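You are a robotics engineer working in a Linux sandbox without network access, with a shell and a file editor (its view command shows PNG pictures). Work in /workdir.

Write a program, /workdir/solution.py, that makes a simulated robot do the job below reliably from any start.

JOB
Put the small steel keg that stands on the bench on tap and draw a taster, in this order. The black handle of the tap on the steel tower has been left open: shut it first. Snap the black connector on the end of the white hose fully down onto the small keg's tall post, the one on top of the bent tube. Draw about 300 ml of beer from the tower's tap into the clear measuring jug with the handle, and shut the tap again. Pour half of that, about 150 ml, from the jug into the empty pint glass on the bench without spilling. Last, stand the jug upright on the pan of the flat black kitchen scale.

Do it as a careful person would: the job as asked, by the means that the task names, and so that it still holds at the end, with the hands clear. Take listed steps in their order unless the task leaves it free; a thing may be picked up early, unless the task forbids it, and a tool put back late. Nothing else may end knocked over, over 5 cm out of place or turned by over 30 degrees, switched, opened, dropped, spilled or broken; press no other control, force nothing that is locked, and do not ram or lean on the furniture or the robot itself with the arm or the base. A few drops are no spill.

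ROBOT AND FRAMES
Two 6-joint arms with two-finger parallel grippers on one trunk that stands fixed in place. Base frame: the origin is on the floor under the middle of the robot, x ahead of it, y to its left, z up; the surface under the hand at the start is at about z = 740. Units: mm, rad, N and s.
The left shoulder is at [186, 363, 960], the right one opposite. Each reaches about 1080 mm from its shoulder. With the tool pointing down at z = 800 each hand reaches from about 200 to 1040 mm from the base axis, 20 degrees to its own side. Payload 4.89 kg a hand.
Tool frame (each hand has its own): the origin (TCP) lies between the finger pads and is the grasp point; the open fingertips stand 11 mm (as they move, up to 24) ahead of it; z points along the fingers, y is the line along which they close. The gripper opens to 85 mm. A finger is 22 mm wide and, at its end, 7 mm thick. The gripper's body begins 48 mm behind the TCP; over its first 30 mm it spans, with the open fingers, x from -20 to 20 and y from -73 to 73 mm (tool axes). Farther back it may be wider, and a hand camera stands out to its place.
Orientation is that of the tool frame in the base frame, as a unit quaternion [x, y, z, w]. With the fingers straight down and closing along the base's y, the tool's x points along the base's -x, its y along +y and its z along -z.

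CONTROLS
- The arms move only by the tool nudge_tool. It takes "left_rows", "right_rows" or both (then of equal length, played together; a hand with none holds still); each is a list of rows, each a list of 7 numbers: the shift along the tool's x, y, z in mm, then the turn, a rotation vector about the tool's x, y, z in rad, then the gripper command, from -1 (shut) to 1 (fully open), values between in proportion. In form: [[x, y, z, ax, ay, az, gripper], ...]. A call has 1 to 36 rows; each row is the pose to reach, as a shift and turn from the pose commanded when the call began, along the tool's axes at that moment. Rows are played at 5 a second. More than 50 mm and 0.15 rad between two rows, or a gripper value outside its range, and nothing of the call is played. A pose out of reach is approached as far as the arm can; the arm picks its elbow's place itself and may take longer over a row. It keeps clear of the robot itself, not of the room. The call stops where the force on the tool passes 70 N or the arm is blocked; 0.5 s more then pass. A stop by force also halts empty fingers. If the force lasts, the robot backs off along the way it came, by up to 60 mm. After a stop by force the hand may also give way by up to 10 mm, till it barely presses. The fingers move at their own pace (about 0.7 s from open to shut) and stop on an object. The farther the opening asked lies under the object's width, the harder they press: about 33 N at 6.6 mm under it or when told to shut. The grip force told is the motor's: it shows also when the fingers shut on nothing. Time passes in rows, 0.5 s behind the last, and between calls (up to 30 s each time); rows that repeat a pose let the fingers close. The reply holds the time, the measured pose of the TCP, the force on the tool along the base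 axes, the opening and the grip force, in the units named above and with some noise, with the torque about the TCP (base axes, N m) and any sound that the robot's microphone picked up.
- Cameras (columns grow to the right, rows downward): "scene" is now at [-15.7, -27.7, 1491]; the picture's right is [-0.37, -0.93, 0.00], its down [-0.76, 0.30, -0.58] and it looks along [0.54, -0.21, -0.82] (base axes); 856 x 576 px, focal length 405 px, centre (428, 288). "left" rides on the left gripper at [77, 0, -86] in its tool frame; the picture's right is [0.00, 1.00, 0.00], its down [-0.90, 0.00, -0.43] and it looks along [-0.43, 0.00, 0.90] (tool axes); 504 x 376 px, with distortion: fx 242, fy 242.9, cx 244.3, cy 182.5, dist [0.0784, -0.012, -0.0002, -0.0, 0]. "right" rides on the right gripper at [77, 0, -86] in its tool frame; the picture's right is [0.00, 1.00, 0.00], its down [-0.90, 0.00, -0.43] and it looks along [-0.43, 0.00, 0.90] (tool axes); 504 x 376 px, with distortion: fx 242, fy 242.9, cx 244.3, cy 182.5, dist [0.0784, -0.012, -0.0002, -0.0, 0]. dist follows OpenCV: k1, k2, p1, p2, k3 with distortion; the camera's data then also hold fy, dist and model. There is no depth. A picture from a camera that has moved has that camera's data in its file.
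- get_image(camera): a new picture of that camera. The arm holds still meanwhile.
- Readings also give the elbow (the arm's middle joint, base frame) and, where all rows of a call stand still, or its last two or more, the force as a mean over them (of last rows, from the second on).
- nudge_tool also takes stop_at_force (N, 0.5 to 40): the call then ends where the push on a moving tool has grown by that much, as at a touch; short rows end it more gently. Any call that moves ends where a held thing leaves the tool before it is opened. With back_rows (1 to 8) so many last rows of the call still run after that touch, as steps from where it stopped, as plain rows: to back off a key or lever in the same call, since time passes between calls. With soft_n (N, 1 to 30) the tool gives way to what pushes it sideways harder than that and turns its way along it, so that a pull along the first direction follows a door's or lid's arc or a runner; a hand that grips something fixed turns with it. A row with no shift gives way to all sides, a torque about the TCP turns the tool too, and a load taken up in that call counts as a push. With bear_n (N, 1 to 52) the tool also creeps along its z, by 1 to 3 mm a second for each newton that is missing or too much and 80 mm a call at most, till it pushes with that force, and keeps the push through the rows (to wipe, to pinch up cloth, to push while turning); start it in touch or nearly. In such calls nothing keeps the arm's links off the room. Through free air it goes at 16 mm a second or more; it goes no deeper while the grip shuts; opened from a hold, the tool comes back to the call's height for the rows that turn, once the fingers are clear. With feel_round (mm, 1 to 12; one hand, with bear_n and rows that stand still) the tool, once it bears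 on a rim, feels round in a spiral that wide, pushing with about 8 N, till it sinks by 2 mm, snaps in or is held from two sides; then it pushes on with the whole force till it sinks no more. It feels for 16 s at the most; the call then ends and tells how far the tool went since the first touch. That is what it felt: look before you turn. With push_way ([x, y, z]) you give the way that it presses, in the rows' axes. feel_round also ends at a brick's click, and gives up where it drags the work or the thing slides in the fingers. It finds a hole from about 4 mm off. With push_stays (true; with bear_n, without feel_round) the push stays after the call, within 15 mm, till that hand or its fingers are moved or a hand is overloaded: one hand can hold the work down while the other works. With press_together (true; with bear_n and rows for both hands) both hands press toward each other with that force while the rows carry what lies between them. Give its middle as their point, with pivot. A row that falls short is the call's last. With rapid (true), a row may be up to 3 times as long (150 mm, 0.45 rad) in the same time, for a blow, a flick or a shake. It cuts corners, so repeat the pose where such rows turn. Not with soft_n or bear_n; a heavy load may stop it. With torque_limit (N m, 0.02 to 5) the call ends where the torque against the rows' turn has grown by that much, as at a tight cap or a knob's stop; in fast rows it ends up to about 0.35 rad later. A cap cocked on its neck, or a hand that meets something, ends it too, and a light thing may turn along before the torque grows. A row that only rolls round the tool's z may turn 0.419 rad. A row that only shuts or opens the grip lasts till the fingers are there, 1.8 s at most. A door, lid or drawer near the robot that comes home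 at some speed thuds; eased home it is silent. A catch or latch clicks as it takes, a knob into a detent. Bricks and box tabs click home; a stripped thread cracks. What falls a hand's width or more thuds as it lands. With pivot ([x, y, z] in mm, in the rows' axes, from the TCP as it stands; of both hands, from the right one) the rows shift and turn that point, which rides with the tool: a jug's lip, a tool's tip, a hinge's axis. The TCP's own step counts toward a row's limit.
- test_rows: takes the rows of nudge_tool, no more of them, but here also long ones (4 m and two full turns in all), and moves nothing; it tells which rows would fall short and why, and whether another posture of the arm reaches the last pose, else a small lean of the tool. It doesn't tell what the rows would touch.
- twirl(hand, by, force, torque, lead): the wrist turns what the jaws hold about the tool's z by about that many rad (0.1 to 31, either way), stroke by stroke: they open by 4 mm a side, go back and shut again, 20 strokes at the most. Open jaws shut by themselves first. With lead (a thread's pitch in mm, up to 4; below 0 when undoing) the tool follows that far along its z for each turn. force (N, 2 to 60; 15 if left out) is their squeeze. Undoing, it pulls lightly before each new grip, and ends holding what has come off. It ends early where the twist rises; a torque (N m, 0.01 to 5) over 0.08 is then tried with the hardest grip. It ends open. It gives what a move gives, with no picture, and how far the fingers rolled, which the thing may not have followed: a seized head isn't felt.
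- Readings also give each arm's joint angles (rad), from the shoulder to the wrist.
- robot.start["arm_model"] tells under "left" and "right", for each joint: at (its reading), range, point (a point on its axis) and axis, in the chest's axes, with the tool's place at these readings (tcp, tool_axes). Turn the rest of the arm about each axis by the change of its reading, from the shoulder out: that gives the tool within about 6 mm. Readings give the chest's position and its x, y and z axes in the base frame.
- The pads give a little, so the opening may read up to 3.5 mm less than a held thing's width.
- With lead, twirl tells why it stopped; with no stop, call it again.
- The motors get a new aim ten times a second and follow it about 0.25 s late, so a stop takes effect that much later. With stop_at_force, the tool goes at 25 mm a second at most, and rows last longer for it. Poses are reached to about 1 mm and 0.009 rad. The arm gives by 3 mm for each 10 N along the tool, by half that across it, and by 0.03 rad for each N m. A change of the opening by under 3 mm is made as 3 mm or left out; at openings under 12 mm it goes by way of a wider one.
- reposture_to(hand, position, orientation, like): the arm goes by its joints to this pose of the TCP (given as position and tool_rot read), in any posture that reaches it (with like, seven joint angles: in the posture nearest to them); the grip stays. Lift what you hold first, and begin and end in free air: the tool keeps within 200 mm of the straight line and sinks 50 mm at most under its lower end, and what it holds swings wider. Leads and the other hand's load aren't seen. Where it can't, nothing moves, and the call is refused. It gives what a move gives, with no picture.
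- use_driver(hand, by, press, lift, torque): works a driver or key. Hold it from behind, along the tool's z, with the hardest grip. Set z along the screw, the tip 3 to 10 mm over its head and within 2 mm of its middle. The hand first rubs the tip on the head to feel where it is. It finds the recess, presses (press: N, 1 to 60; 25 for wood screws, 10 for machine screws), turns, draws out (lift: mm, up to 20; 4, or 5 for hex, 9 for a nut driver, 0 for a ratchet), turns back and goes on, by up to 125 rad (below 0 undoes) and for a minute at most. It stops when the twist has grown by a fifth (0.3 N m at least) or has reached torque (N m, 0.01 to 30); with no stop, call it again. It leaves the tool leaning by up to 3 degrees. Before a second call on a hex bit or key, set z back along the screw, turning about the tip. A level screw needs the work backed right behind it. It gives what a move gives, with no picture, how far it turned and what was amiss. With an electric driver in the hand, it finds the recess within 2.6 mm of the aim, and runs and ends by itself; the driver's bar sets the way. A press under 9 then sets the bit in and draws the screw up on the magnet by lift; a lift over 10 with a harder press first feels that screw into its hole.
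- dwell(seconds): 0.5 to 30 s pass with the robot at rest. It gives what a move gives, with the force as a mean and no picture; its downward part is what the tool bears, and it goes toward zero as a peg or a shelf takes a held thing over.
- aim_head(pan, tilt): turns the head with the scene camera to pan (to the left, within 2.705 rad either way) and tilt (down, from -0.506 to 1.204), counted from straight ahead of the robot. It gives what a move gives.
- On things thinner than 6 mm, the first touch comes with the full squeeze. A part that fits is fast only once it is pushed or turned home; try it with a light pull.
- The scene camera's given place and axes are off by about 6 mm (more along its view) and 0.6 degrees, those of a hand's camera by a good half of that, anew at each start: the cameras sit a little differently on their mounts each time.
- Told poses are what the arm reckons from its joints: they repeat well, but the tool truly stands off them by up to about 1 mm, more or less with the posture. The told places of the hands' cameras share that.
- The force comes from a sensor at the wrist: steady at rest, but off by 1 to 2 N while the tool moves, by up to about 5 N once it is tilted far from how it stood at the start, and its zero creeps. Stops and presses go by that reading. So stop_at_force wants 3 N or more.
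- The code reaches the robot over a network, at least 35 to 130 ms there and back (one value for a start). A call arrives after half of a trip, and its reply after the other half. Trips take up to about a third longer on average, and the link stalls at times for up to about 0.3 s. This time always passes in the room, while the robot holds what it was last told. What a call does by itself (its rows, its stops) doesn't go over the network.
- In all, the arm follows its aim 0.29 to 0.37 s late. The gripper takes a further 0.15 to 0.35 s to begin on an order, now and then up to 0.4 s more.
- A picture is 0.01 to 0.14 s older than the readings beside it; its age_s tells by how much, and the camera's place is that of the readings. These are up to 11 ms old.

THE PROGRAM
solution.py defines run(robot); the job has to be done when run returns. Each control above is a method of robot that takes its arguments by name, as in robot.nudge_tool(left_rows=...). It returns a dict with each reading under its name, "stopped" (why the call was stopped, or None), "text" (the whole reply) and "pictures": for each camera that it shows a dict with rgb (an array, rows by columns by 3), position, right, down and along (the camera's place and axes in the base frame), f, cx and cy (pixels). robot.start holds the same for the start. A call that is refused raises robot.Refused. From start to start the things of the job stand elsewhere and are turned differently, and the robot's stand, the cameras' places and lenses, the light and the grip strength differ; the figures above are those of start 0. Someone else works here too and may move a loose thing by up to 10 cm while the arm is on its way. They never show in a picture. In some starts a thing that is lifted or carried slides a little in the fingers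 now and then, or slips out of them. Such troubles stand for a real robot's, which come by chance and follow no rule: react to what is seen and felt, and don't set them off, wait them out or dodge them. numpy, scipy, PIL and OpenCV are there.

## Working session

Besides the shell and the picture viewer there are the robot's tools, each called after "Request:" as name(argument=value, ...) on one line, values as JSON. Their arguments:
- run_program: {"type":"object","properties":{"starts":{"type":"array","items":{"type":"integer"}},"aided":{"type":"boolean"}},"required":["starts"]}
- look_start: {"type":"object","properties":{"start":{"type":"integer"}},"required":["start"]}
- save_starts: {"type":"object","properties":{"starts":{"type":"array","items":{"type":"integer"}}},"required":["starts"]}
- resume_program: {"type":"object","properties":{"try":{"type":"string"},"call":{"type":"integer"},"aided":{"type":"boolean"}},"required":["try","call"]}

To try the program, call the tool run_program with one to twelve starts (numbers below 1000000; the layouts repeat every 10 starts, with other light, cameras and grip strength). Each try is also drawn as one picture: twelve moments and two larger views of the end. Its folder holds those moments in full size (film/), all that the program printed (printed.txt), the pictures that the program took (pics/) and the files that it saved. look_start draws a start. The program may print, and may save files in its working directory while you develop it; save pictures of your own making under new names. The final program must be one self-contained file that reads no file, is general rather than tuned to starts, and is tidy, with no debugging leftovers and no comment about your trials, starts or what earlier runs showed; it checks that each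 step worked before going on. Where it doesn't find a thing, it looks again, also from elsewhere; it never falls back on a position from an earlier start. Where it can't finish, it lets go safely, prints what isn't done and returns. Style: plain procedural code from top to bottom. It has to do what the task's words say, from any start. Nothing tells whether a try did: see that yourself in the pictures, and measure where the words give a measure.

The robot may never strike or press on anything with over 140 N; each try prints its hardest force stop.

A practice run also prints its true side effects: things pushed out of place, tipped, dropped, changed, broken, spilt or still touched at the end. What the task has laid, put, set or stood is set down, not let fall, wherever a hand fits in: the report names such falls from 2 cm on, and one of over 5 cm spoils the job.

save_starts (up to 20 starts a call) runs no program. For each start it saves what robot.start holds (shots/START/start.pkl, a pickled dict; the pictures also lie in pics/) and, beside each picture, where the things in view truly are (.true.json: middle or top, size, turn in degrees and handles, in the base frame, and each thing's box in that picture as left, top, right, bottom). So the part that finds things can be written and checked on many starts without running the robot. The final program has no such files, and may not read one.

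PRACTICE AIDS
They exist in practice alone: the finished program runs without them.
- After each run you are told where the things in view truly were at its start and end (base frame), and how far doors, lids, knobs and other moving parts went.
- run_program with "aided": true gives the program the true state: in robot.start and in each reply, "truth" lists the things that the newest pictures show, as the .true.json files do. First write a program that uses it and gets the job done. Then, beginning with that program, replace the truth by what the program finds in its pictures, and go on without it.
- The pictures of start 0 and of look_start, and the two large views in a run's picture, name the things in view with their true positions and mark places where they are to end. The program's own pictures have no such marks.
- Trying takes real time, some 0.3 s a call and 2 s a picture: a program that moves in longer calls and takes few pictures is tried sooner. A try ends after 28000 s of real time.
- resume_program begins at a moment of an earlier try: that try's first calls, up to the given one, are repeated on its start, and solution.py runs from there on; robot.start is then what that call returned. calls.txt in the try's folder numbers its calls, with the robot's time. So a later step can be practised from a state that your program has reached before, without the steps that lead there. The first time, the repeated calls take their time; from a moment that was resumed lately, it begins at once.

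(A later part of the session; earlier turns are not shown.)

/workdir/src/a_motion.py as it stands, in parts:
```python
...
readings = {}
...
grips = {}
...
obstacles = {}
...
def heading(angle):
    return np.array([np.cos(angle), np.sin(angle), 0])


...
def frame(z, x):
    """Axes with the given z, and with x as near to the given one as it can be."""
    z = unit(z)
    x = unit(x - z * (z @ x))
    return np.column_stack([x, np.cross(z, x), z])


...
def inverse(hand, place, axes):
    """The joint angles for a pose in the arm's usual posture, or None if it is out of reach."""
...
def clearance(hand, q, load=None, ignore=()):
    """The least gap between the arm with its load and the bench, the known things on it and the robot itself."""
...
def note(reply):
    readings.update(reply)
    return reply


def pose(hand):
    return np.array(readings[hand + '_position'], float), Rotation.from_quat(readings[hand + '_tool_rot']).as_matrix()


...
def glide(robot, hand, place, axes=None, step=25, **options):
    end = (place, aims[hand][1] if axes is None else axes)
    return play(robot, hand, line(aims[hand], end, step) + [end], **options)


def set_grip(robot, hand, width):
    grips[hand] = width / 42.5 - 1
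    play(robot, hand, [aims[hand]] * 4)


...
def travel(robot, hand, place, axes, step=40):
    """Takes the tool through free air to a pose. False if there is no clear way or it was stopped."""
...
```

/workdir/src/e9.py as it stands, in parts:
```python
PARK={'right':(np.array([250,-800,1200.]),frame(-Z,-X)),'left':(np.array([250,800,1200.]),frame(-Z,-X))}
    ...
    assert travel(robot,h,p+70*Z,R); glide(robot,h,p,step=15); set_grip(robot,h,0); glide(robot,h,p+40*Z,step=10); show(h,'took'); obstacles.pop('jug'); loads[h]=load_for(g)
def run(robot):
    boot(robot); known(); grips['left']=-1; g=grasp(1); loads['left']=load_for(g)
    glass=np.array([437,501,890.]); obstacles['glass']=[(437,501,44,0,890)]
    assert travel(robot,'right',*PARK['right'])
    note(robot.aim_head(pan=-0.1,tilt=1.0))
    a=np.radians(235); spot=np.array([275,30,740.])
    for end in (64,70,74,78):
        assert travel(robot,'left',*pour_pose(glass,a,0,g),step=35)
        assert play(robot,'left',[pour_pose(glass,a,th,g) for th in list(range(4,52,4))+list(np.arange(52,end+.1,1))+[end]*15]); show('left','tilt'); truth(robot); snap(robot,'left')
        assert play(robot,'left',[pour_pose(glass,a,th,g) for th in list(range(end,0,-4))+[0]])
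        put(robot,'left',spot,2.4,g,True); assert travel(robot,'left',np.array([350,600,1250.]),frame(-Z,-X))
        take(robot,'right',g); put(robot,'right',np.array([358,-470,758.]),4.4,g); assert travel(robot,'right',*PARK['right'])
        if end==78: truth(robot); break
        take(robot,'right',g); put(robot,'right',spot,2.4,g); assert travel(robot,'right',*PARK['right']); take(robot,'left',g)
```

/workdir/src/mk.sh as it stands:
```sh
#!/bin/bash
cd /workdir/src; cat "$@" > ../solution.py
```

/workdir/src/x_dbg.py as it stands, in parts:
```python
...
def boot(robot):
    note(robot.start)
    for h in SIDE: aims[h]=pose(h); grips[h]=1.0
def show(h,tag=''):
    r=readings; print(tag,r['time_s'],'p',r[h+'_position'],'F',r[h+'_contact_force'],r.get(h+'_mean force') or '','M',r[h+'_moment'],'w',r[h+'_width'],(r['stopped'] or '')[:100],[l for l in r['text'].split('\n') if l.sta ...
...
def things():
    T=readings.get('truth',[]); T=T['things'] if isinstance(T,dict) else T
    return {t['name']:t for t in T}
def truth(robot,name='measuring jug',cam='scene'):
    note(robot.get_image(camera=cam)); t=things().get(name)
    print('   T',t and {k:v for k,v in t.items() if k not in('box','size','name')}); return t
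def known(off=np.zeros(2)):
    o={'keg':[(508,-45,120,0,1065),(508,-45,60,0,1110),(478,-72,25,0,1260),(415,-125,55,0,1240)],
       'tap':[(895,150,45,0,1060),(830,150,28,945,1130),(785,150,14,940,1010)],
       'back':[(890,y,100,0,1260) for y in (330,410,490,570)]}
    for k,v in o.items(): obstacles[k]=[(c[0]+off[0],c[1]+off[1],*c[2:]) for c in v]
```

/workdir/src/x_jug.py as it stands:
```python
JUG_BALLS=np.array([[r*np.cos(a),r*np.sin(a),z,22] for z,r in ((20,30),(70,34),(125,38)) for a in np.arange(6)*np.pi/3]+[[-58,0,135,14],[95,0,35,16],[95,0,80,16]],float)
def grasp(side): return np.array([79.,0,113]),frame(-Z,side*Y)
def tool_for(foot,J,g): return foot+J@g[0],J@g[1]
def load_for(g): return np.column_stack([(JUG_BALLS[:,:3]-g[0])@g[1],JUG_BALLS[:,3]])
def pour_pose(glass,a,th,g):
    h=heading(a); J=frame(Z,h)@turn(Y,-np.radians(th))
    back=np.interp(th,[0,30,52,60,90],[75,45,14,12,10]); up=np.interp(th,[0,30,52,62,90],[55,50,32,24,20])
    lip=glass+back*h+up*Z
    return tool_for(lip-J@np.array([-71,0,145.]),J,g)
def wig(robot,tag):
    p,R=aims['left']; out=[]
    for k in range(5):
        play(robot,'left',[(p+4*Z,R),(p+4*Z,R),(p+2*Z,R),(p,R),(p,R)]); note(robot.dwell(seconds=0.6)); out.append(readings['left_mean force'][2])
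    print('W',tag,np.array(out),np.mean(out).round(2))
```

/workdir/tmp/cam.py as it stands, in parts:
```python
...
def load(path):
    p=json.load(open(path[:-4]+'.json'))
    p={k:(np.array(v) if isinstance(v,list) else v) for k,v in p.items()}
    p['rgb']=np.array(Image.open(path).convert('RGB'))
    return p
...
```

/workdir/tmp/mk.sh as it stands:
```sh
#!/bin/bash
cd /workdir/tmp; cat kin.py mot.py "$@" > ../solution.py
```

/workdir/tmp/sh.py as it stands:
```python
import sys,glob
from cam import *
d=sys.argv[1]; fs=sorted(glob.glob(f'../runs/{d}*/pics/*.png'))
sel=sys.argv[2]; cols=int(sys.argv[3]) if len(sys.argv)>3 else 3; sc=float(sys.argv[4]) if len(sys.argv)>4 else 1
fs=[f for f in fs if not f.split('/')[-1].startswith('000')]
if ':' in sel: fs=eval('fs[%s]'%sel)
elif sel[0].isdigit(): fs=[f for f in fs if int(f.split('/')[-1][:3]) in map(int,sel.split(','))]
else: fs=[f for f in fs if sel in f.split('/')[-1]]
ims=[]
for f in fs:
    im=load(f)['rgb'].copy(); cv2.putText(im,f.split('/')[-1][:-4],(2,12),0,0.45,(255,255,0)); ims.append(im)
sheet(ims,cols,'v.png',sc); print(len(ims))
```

```bash
cd /workdir/tmp; cut -c1-260 ../runs/018_start1/printed.txt | head -12; tail -5 ../runs/018_start1/calls.txt; ls ../runs/018_start1/pics/*.png | xargs -n1 basename | tr '\n' ' '
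```

```text
tilt 193.4 p [376.3, 413.5, 1035.3] F [2.0, -2.9, -2.3] [1.71, -2.67, -2.21] M [0.34, -0.12, -0.38] w 47.7  
   T {'centre': [358.0, 388.0, 950.0], 'yaw': -129.0, 'tilt': 63, 'foot_top_z': [839.0, 1061.0], 'handles': [[339.0, 365.0, 1025.0]]}
W held [-3.31 -3.82 -1.94 -2.62 -1.92] -2.72
set 221.2 p [216.4, 84.1, 885.6] F [0.5, -0.7, -2.9] [0.09, -0.21, -1.92] M [0.25, 0.19, 0.01] w 44.8 stopped in row 3 (left hand): the force on the tool changed by as much as was asked; the commanded p 
W free [-0.25  0.18 -0.04 -0.39 -0.52] -0.2
   T {'centre': [253.0, 51.0, 812.0], 'yaw': 134.0, 'tilt': 0, 'foot_top_z': [740.0, 885.0], 'handles': [[198.0, 110.0, 820.0]]}
took 259.5 p [207.3, 96.9, 894.0] F [0.3, 0.7, -4.3] [0.53, 0.08, 0.66] M [0.08, 0.24, -0.02] w 48.8  
set 277.8 p [332.3, -545.0, 878.5] F [0.1, -0.7, -2.5] [0.53, 0.08, 0.66] M [0.09, 0.01, 0.01] w 48.5 stopped in row 5 (right hand): the force on the tool changed by as much as was asked; the commanded  
   T {'centre': [348.0, -489.0, 830.0], 'yaw': -111.0, 'tilt': 0, 'foot_top_z': [758.0, 903.0], 'handles': [[319.0, -564.0, 838.0]]}
took 303.5 p [325.3, -548.5, 911.0] F [-0.2, 0.4, -4.0] [-0.6, 0.47, 1.37] M [-0.31, 0.08, -0.02] w 48.8  
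set 321.8 p [217.4, 83.4, 854.5] F [0.7, 0.0, -2.3] [-0.6, 0.47, 1.37] M [0.05, 0.04, 0.0] w 48.8 stopped in row 6 (right hand): the force on the tool changed by as much as was asked; the commanded  
   T {'centre': [262.0, 41.0, 812.0], 'yaw': 137.0, 'tilt': 0, 'foot_top_z': [740.0, 885.0], 'handles': [[203.0, 96.0, 820.0]]}
219 463.9 s nudge_tool
220 465.9 s nudge_tool
221 468.0 s nudge_tool
222 469.9 s nudge_tool
223 475.1 s nudge_tool
132_left.png 139_scene.png 141_left.png 173_scene.png 188_scene.png 203_scene.png 212_scene.png 214_left.png 244_scene.png 258_scene.png 
```

View /workdir/runs/018_start1/film.png

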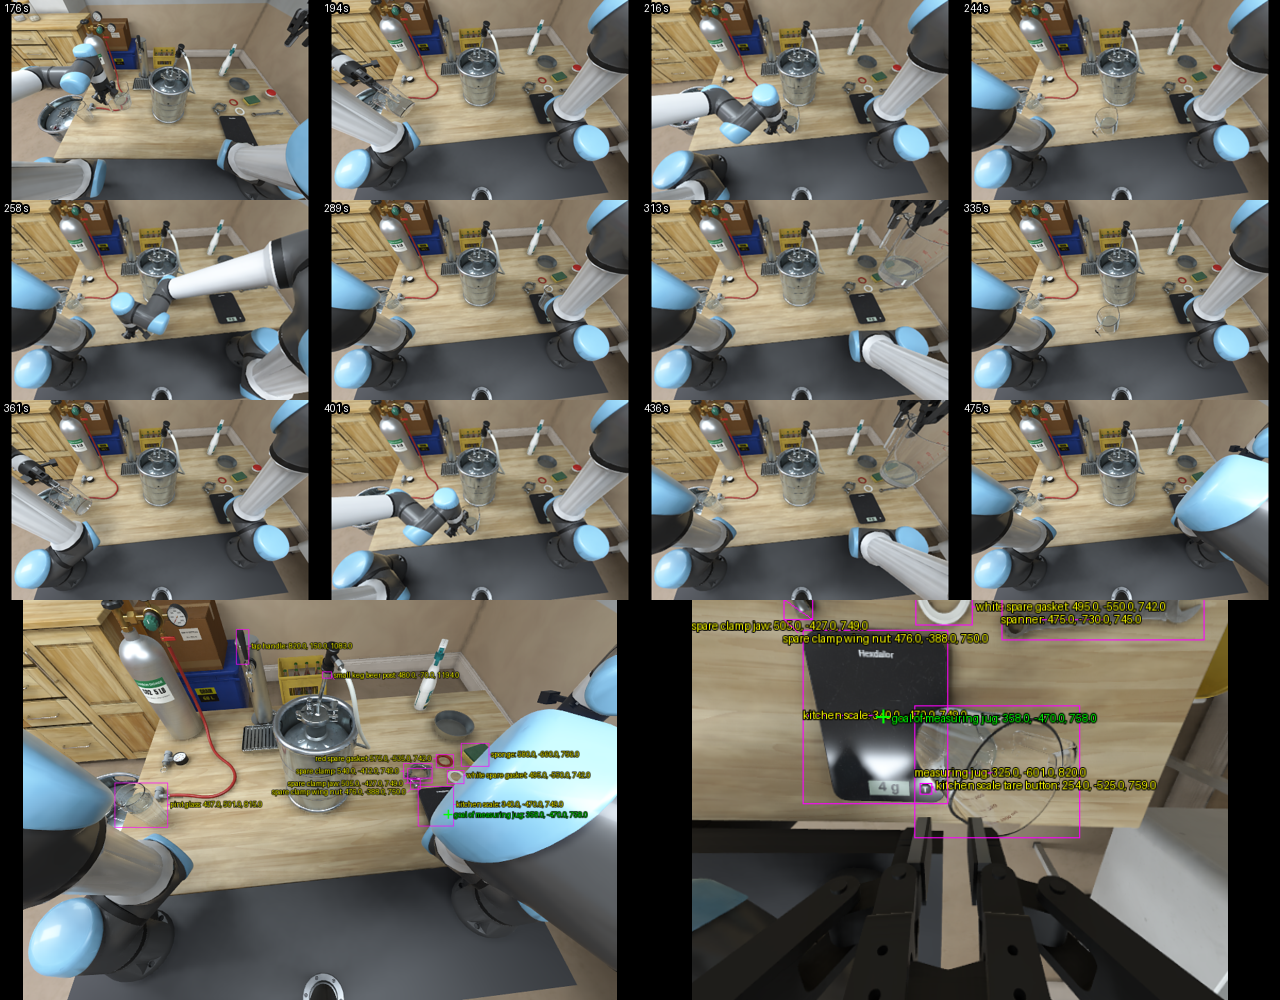

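```bash
cd /workdir/tmp; python3 sh.py 018 left 3 1.2
```

```text
3
```

View /workdir/tmp/v.png

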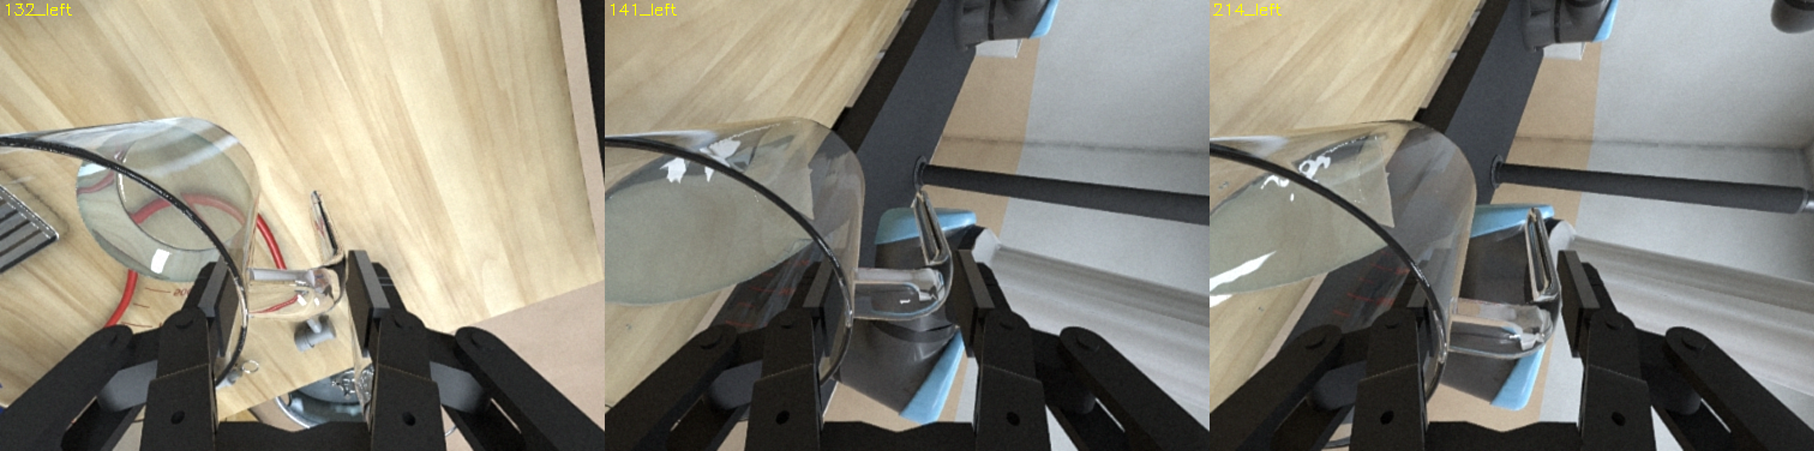

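```bash
cd /workdir/src; python3 - <<'EOF'
s=open('e9.py').read()
open('x_jug.py','a').write(s[:s.index("def run(robot)")]+'''
def offset(robot):
    T=things(); 
    if 'small keg cap' in T: return np.array(T['small keg cap']['centre'][:2])-[508,-45]
def inhand(robot,h,g):
    note(robot.get_image(camera=h)); t=things().get('measuring jug')
    if not t: return 'none'
    p,R=pose(h); Rj=R@g[1].T; c=Rj.T@(np.array(t['centre'])-p)+g[0]-[15.5,0,72.5]
    return '%.0f:(%.0f,%.0f,%.0f)t%d w%.1f'%(readings['time_s'],*c,t['tilt'],readings[h+'_width'])
''')
EOF
cat > e10.py <<'EOF'
def run(robot):
    boot(robot); off=offset(robot); known(off); T=things(); gl=T['pint glass']['centre']; obstacles['glass']=[(gl[0],gl[1],44,0,890)]
    assert travel(robot,'right',*PARK['right'])
    t=T['measuring jug']; a=np.radians(t['yaw']); foot=np.array(t['centre'][:2]+[740])-15.5*heading(a)
    g=max([grasp(1),grasp(-1)],key=lambda g:clearance('left',inverse('left',*tool_for(foot,frame(Z,heading(a)),g))))
    p,R=tool_for(foot,frame(Z,heading(a)),g); grips['left']=0.8
    assert travel(robot,'left',p+90*Z,R); t=truth(robot,cam='left'); a=np.radians(t['yaw']); foot=np.array(t['centre'][:2]+[740])-15.5*heading(a);p,R=tool_for(foot,frame(Z,heading(a)),g)
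    assert glide(robot,'left',p+90*Z,R); assert glide(robot,'left',p,step=15); set_grip(robot,'left',0); print(inhand(robot,'left',g),end=' | ')
    for d in [(0,0,20),(0,0,60),(0,0,200),(0,0,200),(80,60,200),(0,0,200),(120,80,220),(0,0,200),(120,80,220),(0,0,200),(120,80,220),(0,0,200),(0,0,60)]:
        if not glide(robot,'left',p+d,step=30): show('left'); break
        print(inhand(robot,'left',g),end=' | ')
EOF
./mk.sh a_motion.py x_dbg.py x_jug.py e10.py
```

```text
(no output)
```

Request:
run_program(starts=[1,0,5,8], aided=true)

```text
start 1: the program ran to its end; ended at 39 s after 33 calls; force stops 0; side effects: jug is still touched; picture: runs/019_start1/film.png
truly, at the start (base frame, mm): tap handle middle [788.0, 150.0, 1074.0], turned to 32.0 degrees (shut 0.0, open 32.0); small keg beer post middle [480.0, -70.0, 1194.0], turned to 0.0 degrees (shut 0.0, open 180.0); measuring jug middle [295.0, 171.0, 812.0], turned -3.0 degrees; pint glass middle [437.0, 501.0, 815.0], turned 180.0 degrees; kitchen scale pan top [358.0, -470.0, 758.0], turned -90.0 degrees; small keg gas post middle [516.0, -32.0, 1081.0], turned to 0.0 degrees (shut 0.0, open 180.0); small keg clamp middle [492.0, -45.0, 1057.0], turned -98.0 degrees; small keg clamp swing bolt middle [507.0, -91.0, 1057.0], turned to 0.1 degrees (shut 0.0, open 95.0); small keg clamp jaw middle [530.0, -48.0, 1057.0], turned to -0.2 degrees (shut 0.0, open 115.0); small keg clamp wing nut middle [538.0, -96.0, 1057.0], turned to 4.8 degrees (shut 0.0, open 2520.0); small keg cap middle [508.0, -45.0, 983.0], turned 0.0 degrees
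truly, at the end (base frame, mm): tap handle middle [788.0, 150.0, 1074.0], turned to 32.0 degrees (shut 0.0, open 32.0); small keg beer post middle [480.0, -70.0, 1194.0], turned to 0.0 degrees (shut 0.0, open 180.0); measuring jug middle [298.0, 172.0, 868.0], turned 0.0 degrees; pint glass middle [437.0, 501.0, 815.0], turned 180.0 degrees; kitchen scale pan top [358.0, -470.0, 758.0], turned -90.0 degrees; small keg middle [509.0, -45.0, 898.0], turned 0.0 degrees; small keg cap middle [508.0, -45.0, 983.0], turned 0.0 degrees; small keg clamp middle [492.0, -45.0, 1057.0], turned -98.0 degrees; small keg gas post middle [516.0, -32.0, 1081.0], turned to 0.0 degrees (shut 0.0, open 180.0); small keg clamp jaw middle [530.0, -48.0, 1057.0], turned to -0.2 degrees (shut 0.0, open 115.0); small keg clamp swing bolt middle [507.0, -91.0, 1057.0], turned to 0.1 degrees (shut 0.0, open 95.0); small keg clamp wing nut middle [538.0, -96.0, 1057.0], turned to 4.8 degrees (shut 0.0, open 2520.0); red gas hose middle [698.0, 353.0, 813.0]; drip tray grate middle [765.0, 150.0, 751.0], turned -90.0 degrees; drip tray middle [765.0, 150.0, 750.0], turned -90.0 degrees; black beer disconnect collar middle [391.0, -251.0, 753.0], slid to -0.0 (shut 0.0, open 4.0)
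truly, parts that move: tap handle turns from 0 (shut) to 32 (open) degrees: 32 at the start, 32 to 32 on the way, 32 at the end; small keg beer post turns from 0 (shut) to 180 (open) degrees: 0 at the start, 0 to 0 on the way, 0 at the end; small keg gas post turns from 0 (shut) to 180 (open) degrees: 0 at the start, 0 to 0 on the way, 0 at the end; small keg clamp swing bolt turns from 0 (shut) to 95 (open) degrees: 0.1 at the start, 0.1 to 0.1 on the way, 0.1 at the end; small keg clamp jaw turns from 0 (shut) to 115 (open) degrees: -0.2 at the start, -0.2 to -0.2 on the way, -0.2 at the end; small keg clamp wing nut turns from 0 (shut) to 2520 (open) degrees: 4.8 at the start, 4.8 to 4.8 on the way, 4.8 at the end; grey gas disconnect collar slides from 0 (shut) to 4 (open) mm: -0 at the start, -0 to -0 on the way, -0 at the end; regulator knob turns from 0 (shut) to 300 (open) degrees: 0 at the start, 0 to 0 on the way, 0 at the end
   T {'centre': [295.0, 171.0, 812.0], 'yaw': -3.0, 'tilt': 0, 'foot_top_z': [740.0, 885.0], 'handles': [[375.0, 167.0, 820.0]]}
15:(2,1,0)t0 w49.2 | 16:(1,1,0)t1 w49.2 | 18:(2,0,-0)t1 w49.2 | 20:(3,0,-1)t1 w49.2 | 21:(3,0,-0)t1 w49.2 | 23:(2,-0,-0)t1 w49.2 | 25:(3,2,-4)t3 w48.8 | 27:(3,1,-5)t3 w48.8 | 29:(3,2,-4)t3 w48.8 | 31:(3,1,-4)t3 w48.8 | 33:(3,2,-4)t3 w48.8 | 35:(3,2,-5)t3 w48.8 | 37:(3,2,-4)t3 w48.8 | 39:(3,2,-5)t3 w48.8 |

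start 0: the program ran to its end; ended at 41 s after 33 calls; force stops 0; side effects: jug is still touched; picture: runs/019_start0/film.png
truly, at the start (base frame, mm): tap handle middle [788.0, 150.0, 1074.0], turned to 32.0 degrees (shut 0.0, open 32.0); small keg beer post middle [480.0, -70.0, 1194.0], turned to 0.0 degrees (shut 0.0, open 180.0); measuring jug middle [270.0, 73.0, 812.0], turned -116.0 degrees; pint glass middle [571.0, 159.0, 815.0], turned 94.0 degrees; kitchen scale pan top [358.0, -470.0, 758.0], turned -90.0 degrees; small keg clamp swing bolt middle [507.0, -91.0, 1057.0], turned to 0.1 degrees (shut 0.0, open 95.0); small keg gas post middle [516.0, -32.0, 1081.0], turned to 0.0 degrees (shut 0.0, open 180.0); small keg clamp middle [492.0, -45.0, 1057.0], turned -98.0 degrees; small keg clamp wing nut middle [538.0, -96.0, 1057.0], turned to 4.8 degrees (shut 0.0, open 2520.0); small keg clamp jaw middle [530.0, -48.0, 1057.0], turned to -0.2 degrees (shut 0.0, open 115.0); small keg cap middle [508.0, -45.0, 983.0], turned 0.0 degrees
truly, at the end (base frame, mm): tap handle middle [788.0, 150.0, 1074.0], turned to 32.0 degrees (shut 0.0, open 32.0); small keg beer post middle [480.0, -70.0, 1194.0], turned to 0.0 degrees (shut 0.0, open 180.0); measuring jug middle [267.0, 70.0, 849.0], turned -123.0 degrees; pint glass middle [571.0, 159.0, 815.0], turned 94.0 degrees; kitchen scale pan top [358.0, -470.0, 758.0], turned -90.0 degrees; small keg middle [509.0, -45.0, 898.0], turned 0.0 degrees; small keg cap middle [508.0, -45.0, 983.0], turned 0.0 degrees; small keg clamp middle [492.0, -45.0, 1057.0], turned -98.0 degrees; small keg clamp swing bolt middle [507.0, -91.0, 1057.0], turned to 0.1 degrees (shut 0.0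, open 95.0); small keg gas post middle [516.0, -32.0, 1081.0], turned to 0.0 degrees (shut 0.0, open 180.0); small keg clamp jaw middle [530.0, -48.0, 1057.0], turned to -0.2 degrees (shut 0.0, open 115.0); black beer disconnect middle [373.0, -265.0, 752.0], turned -90.0 degrees; black beer disconnect collar middle [391.0, -251.0, 753.0], slid to -0.0 (shut 0.0, open 4.0); small keg clamp wing nut middle [538.0, -96.0, 1057.0], turned to 4.8 degrees (shut 0.0, open 2520.0)
truly, parts that move: tap handle turns from 0 (shut) to 32 (open) degrees: 32 at the start, 32 to 32 on the way, 32 at the end; small keg beer post turns from 0 (shut) to 180 (open) degrees: 0 at the start, 0 to 0 on the way, 0 at the end; small keg clamp swing bolt turns from 0 (shut) to 95 (open) degrees: 0.1 at the start, 0.1 to 0.1 on the way, 0.1 at the end; small keg gas post turns from 0 (shut) to 180 (open) degrees: 0 at the start, 0 to 0 on the way, 0 at the end; small keg clamp wing nut turns from 0 (shut) to 2520 (open) degrees: 4.8 at the start, 4.8 to 4.8 on the way, 4.8 at the end; small keg clamp jaw turns from 0 (shut) to 115 (open) degrees: -0.2 at the start, -0.2 to -0.2 on the way, -0.2 at the end; black beer disconnect collar slides from 0 (shut) to 4 (open) mm: -0 at the start, -0 to -0 on the way, -0 at the end
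   T {'centre': [270.0, 73.0, 812.0], 'yaw': -116.0, 'tilt': 0, 'foot_top_z': [740.0, 885.0], 'handles': [[235.0, 0.0, 820.0]]}
17:(1,-1,0)t1 w49.5 | 18:(1,-2,-0)t0 w49.5 | 20:(4,-1,-17)t5 w48.8 | 22:(4,-0,-17)t5 w48.8 | 23:(4,-0,-17)t5 w48.8 | 25:(5,-1,-17)t5 w48.8 | 27:(5,-1,-16)t5 w48.8 | 29:(5,-1,-16)t5 w48.8 | 31:(5,-0,-16)t5 w48.8 | 33:(4,-1,-21)t4 w48.0 | 35:(4,-2,-24)t4 w47.5 | 37:(5,-2,-24)t4 w47.5 | 39:(4,-2,-23)t4 w47.5 | 41:(4,-3,-24)t4 w47.5 |

start 5: the program ran to its end; ended at 37 s after 33 calls; force stops 0; side effects: jug is still touched; picture: runs/019_start5/film.png
truly, at the start (base frame, mm): tap handle middle [838.0, 200.0, 1074.0], turned to 32.0 degrees (shut 0.0, open 32.0); small keg beer post middle [530.0, -20.0, 1194.0], turned to 0.0 degrees (shut 0.0, open 180.0); measuring jug middle [323.0, 135.0, 812.0], turned 150.0 degrees; pint glass middle [586.0, 205.0, 815.0], turned 0.0 degrees; kitchen scale pan top [408.0, -420.0, 758.0], turned -90.0 degrees; small keg clamp swing bolt middle [557.0, -41.0, 1057.0], turned to 0.1 degrees (shut 0.0, open 95.0); small keg clamp middle [542.0, 5.0, 1057.0], turned -98.0 degrees; small keg gas post middle [566.0, 18.0, 1081.0], turned to 0.0 degrees (shut 0.0, open 180.0); small keg clamp wing nut middle [588.0, -46.0, 1057.0], turned to 4.8 degrees (shut 0.0, open 2520.0); small keg clamp jaw middle [580.0, 2.0, 1057.0], turned to -0.2 degrees (shut 0.0, open 115.0); small keg cap middle [558.0, 5.0, 983.0], turned 0.0 degrees
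truly, at the end (base frame, mm): tap handle middle [838.0, 200.0, 1074.0], turned to 32.0 degrees (shut 0.0, open 32.0); small keg beer post middle [530.0, -20.0, 1194.0], turned to 0.0 degrees (shut 0.0, open 180.0); measuring jug middle [321.0, 136.0, 872.0], turned 150.0 degrees; pint glass middle [586.0, 205.0, 815.0], turned 0.0 degrees; kitchen scale pan top [408.0, -420.0, 758.0], turned -90.0 degrees; small keg middle [559.0, 5.0, 898.0], turned 0.0 degrees; small keg clamp middle [542.0, 5.0, 1057.0], turned -98.0 degrees; small keg cap middle [558.0, 5.0, 983.0], turned 0.0 degrees; small keg gas post middle [566.0, 18.0, 1081.0], turned to 0.0 degrees (shut 0.0, open 180.0); small keg clamp jaw middle [580.0, 2.0, 1057.0], turned to -0.2 degrees (shut 0.0, open 115.0); small keg clamp swing bolt middle [557.0, -41.0, 1057.0], turned to 0.1 degrees (shut 0.0, open 95.0); small keg clamp wing nut middle [588.0, -46.0, 1057.0], turned to 4.8 degrees (shut 0.0, open 2520.0); black beer disconnect middle [423.0, -215.0, 752.0], turned -90.0 degrees; black beer disconnect collar middle [441.0, -201.0, 753.0], slid to -0.0 (shut 0.0, open 4.0)
truly, parts that move: tap handle turns from 0 (shut) to 32 (open) degrees: 32 at the start, 32 to 32 on the way, 32 at the end; small keg beer post turns from 0 (shut) to 180 (open) degrees: 0 at the start, 0 to 0 on the way, 0 at the end; small keg clamp swing bolt turns from 0 (shut) to 95 (open) degrees: 0.1 at the start, 0.1 to 0.1 on the way, 0.1 at the end; small keg gas post turns from 0 (shut) to 180 (open) degrees: 0 at the start, 0 to 0 on the way, 0 at the end; small keg clamp wing nut turns from 0 (shut) to 2520 (open) degrees: 4.8 at the start, 4.8 to 4.8 on the way, 4.8 at the end; small keg clamp jaw turns from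 0 (shut) to 115 (open) degrees: -0.2 at the start, -0.2 to -0.2 on the way, -0.2 at the end; black beer disconnect collar slides from 0 (shut) to 4 (open) mm: -0 at the start, -0 to -0 on the way, -0 at the end
   T {'centre': [323.0, 135.0, 812.0], 'yaw': 150.0, 'tilt': 0, 'foot_top_z': [740.0, 885.0], 'handles': [[254.0, 176.0, 820.0]]}
14:(2,-0,0)t1 w49.9 | 15:(1,-0,-0)t1 w49.9 | 16:(1,-0,0)t1 w49.9 | 18:(1,0,-0)t1 w49.7 | 19:(1,0,-0)t1 w49.7 | 21:(2,-0,-1)t1 w49.7 | 23:(1,-0,0)t1 w49.7 | 25:(1,-0,-0)t1 w49.7 | 27:(2,0,-1)t1 w49.7 | 29:(2,0,-1)t1 w49.7 | 31:(1,-0,0)t1 w49.7 | 33:(2,0,-1)t1 w49.7 | 35:(1,-0,-1)t1 w49.7 | 37:(2,0,-1)t1 w49.7 |

start 8: the program ran to its end; ended at 38 s after 33 calls; force stops 0; side effects: jug is still touched; picture: runs/019_start8/film.png
truly, at the start (base frame, mm): tap handle middle [838.0, 150.0, 1074.0], turned to 32.0 degrees (shut 0.0, open 32.0); small keg beer post middle [530.0, -70.0, 1194.0], turned to 0.0 degrees (shut 0.0, open 180.0); measuring jug middle [400.0, 184.0, 812.0], turned -90.0 degrees; pint glass middle [680.0, 378.0, 815.0], turned -13.0 degrees; kitchen scale pan top [408.0, -470.0, 758.0], turned -90.0 degrees; small keg clamp swing bolt middle [557.0, -91.0, 1057.0], turned to 0.1 degrees (shut 0.0, open 95.0); small keg clamp middle [542.0, -45.0, 1057.0], turned -98.0 degrees; small keg gas post middle [566.0, -32.0, 1081.0], turned to 0.0 degrees (shut 0.0, open 180.0); small keg clamp wing nut middle [588.0, -96.0, 1057.0], turned to 4.8 degrees (shut 0.0, open 2520.0); small keg clamp jaw middle [580.0, -48.0, 1057.0], turned to -0.2 degrees (shut 0.0, open 115.0); small keg cap middle [558.0, -45.0, 983.0], turned 0.0 degrees
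truly, at the end (base frame, mm): tap handle middle [838.0, 150.0, 1074.0], turned to 32.0 degrees (shut 0.0, open 32.0); small keg beer post middle [530.0, -70.0, 1194.0], turned to 0.0 degrees (shut 0.0, open 180.0); measuring jug middle [401.0, 182.0, 869.0], turned -88.0 degrees; pint glass middle [680.0, 378.0, 815.0], turned -13.0 degrees; kitchen scale pan top [408.0, -470.0, 758.0], turned -90.0 degrees; small keg middle [559.0, -45.0, 898.0], turned 0.0 degrees; small keg cap middle [558.0, -45.0, 983.0], turned 0.0 degrees; small keg clamp middle [542.0, -45.0, 1057.0], turned -98.0 degrees; small keg gas post middle [566.0, -32.0, 1081.0], turned to 0.0 degrees (shut 0.0, open 180.0); small keg clamp jaw middle [580.0, -48.0, 1057.0], turned to -0.2 degrees (shut 0.0, open 115.0); small keg clamp wing nut middle [588.0, -96.0, 1057.0], turned to 4.8 degrees (shut 0.0, open 2520.0); black beer disconnect collar middle [441.0, -251.0, 753.0], slid to -0.0 (shut 0.0, open 4.0); black beer disconnect middle [423.0, -265.0, 752.0], turned -90.0 degrees; red gas hose middle [748.0, 353.0, 813.0]; beer line middle [691.0, -168.0, 747.0]; drip tray grate middle [815.0, 150.0, 751.0], turned -90.0 degrees
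truly, parts that move: tap handle turns from 0 (shut) to 32 (open) degrees: 32 at the start, 32 to 32 on the way, 32 at the end; small keg beer post turns from 0 (shut) to 180 (open) degrees: 0 at the start, 0 to 0 on the way, 0 at the end; small keg clamp swing bolt turns from 0 (shut) to 95 (open) degrees: 0.1 at the start, 0.1 to 0.1 on the way, 0.1 at the end; small keg gas post turns from 0 (shut) to 180 (open) degrees: 0 at the start, 0 to 0 on the way, 0 at the end; small keg clamp wing nut turns from 0 (shut) to 2520 (open) degrees: 4.8 at the start, 4.8 to 4.8 on the way, 4.8 at the end; small keg clamp jaw turns from 0 (shut) to 115 (open) degrees: -0.2 at the start, -0.2 to -0.2 on the way, -0.2 at the end; black beer disconnect collar slides from 0 (shut) to 4 (open) mm: -0 at the start, -0 to -0 on the way, -0 at the end
   T {'centre': [400.0, 184.0, 812.0], 'yaw': -90.0, 'tilt': 0, 'foot_top_z': [740.0, 885.0], 'handles': [[401.0, 104.0, 820.0]]}
14:(1,-0,-0)t1 w49.9 | 16:(3,-0,-2)t1 w48.8 | 17:(3,-0,-2)t1 w48.8 | 19:(3,0,-2)t1 w48.8 | 20:(3,0,-1)t1 w48.8 | 22:(3,-0,-2)t1 w48.8 | 24:(2,-0,-2)t1 w48.8 | 26:(2,1,-3)t2 w48.8 | 28:(3,2,-3)t2 w48.8 | 30:(3,1,-3)t2 w48.8 | 32:(2,2,-3)t2 w48.8 | 34:(3,2,-3)t2 w48.8 | 36:(2,1,-4)t2 w48.8 | 38:(2,1,-3)t2 w48.8 |
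```

```bash
cd /workdir; df -h . | tail -1; du -sh runs; ls runs/019_start0/pics | head; python3 - <<'EOF'
import pickle
s=pickle.load(open('shots/1/start.pkl','rb')); print(s.keys()); print({k:v for k,v in s['pictures']['left'].items() if k!='rgb'}); print({k:v for k,v in s['pictures']['scene'].items() if k!='rgb'})
EOF
grep -n "def woodmask" -A12 tmp/cal2.py
```

```text
/dev/vda        252G  1.7G   80G   3% /
200M	runs
000_left.json
000_left.png
000_right.json
000_right.png
000_scene.json
000_scene.png
005_left.json
005_left.png
010_left.json
010_left.png
dict_keys(['stopped', 'text', 'time_s', 'left_position', 'left_tool_rot', 'left_contact_force', 'left_moment', 'left_width', 'left_grip_force', 'left_joint angles', 'left_elbow', 'right_position', 'right_tool_rot', 'right_contact_force', 'right_moment', 'right_width', 'right_grip_force', 'right_joint angles', 'right_elbow', 'chest position', 'chest axes', 'head pan, tilt', 'pictures', 'arm_model'])
{'position': array([ 282. ,  144.4, 1412.8]), 'right': array([7.0e-04, 1.0e+00, 1.2e-03]), 'down': array([ 0.9015, -0.0012,  0.4326]), 'along': array([ 4.326e-01,  8.000e-04, -9.015e-01]), 'f': 242.0, 'cx': 244.3, 'cy': 182.5, 'fy': 242.9, 'dist': array([ 0.0784, -0.012 , -0.0002, -0.    ,  0.    ]), 'model': 'radial', 'age_s': 0.052}
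{'position': array([-5.700e+00,  5.000e-01,  1.497e+03]), 'right': array([ 0.0062, -1.    ,  0.    ]), 'down': array([-0.7713, -0.0048, -0.6364]), 'along': array([ 0.6364,  0.0039, -0.7713]), 'f': 366.6, 'cx': 428.0, 'cy': 288.0, 'age_s': 0.029}
9:def woodmask(p):
10-    c=blur(p['rgb'].astype(np.float32),1.0)+4
11-    w=np.log(c[...,0]/c[...,2]); v=np.log(c[...,0]/c[...,1]); g=c.mean(2)
12-    top=np.s_[:210]; br=g[top]>0.7*np.median(g[top])
13-    m=(abs(w-np.median(w[top][br]))<0.22)&(abs(v-np.median(v[top][br]))<0.1)&(g>0.45*np.median(g[top]))
14-    m[212:]=0; m[:3]=0; m[:,:3]=0; m[:,-3:]=0
15-    return cv2.erode(m.astype(np.uint8),np.ones((7,7))).astype(np.float32)
16-def calib(ps,mid,half=200,verbose=True):
17-    a=np.arange(-half,half,1.0); G=np.dstack([*np.meshgrid(mid[0]+a,mid[1]+a,indexing='ij'),np.full((len(a),)*2,740.)])
18-    L=[np.log(p['rgb'].astype(np.float32).sum(2)+10) for p in ps]; W=[woodmask(p) for p in ps]
19-    m=np.zeros(6); pairs=[(i,j) for i in range(len(ps)) for j in range(i)]
20-    for s in (6,6,6,4,4,3,3,2,2,1.3,1.3,1.3,1.3):
21-        I=[];J=[];M=[]
```

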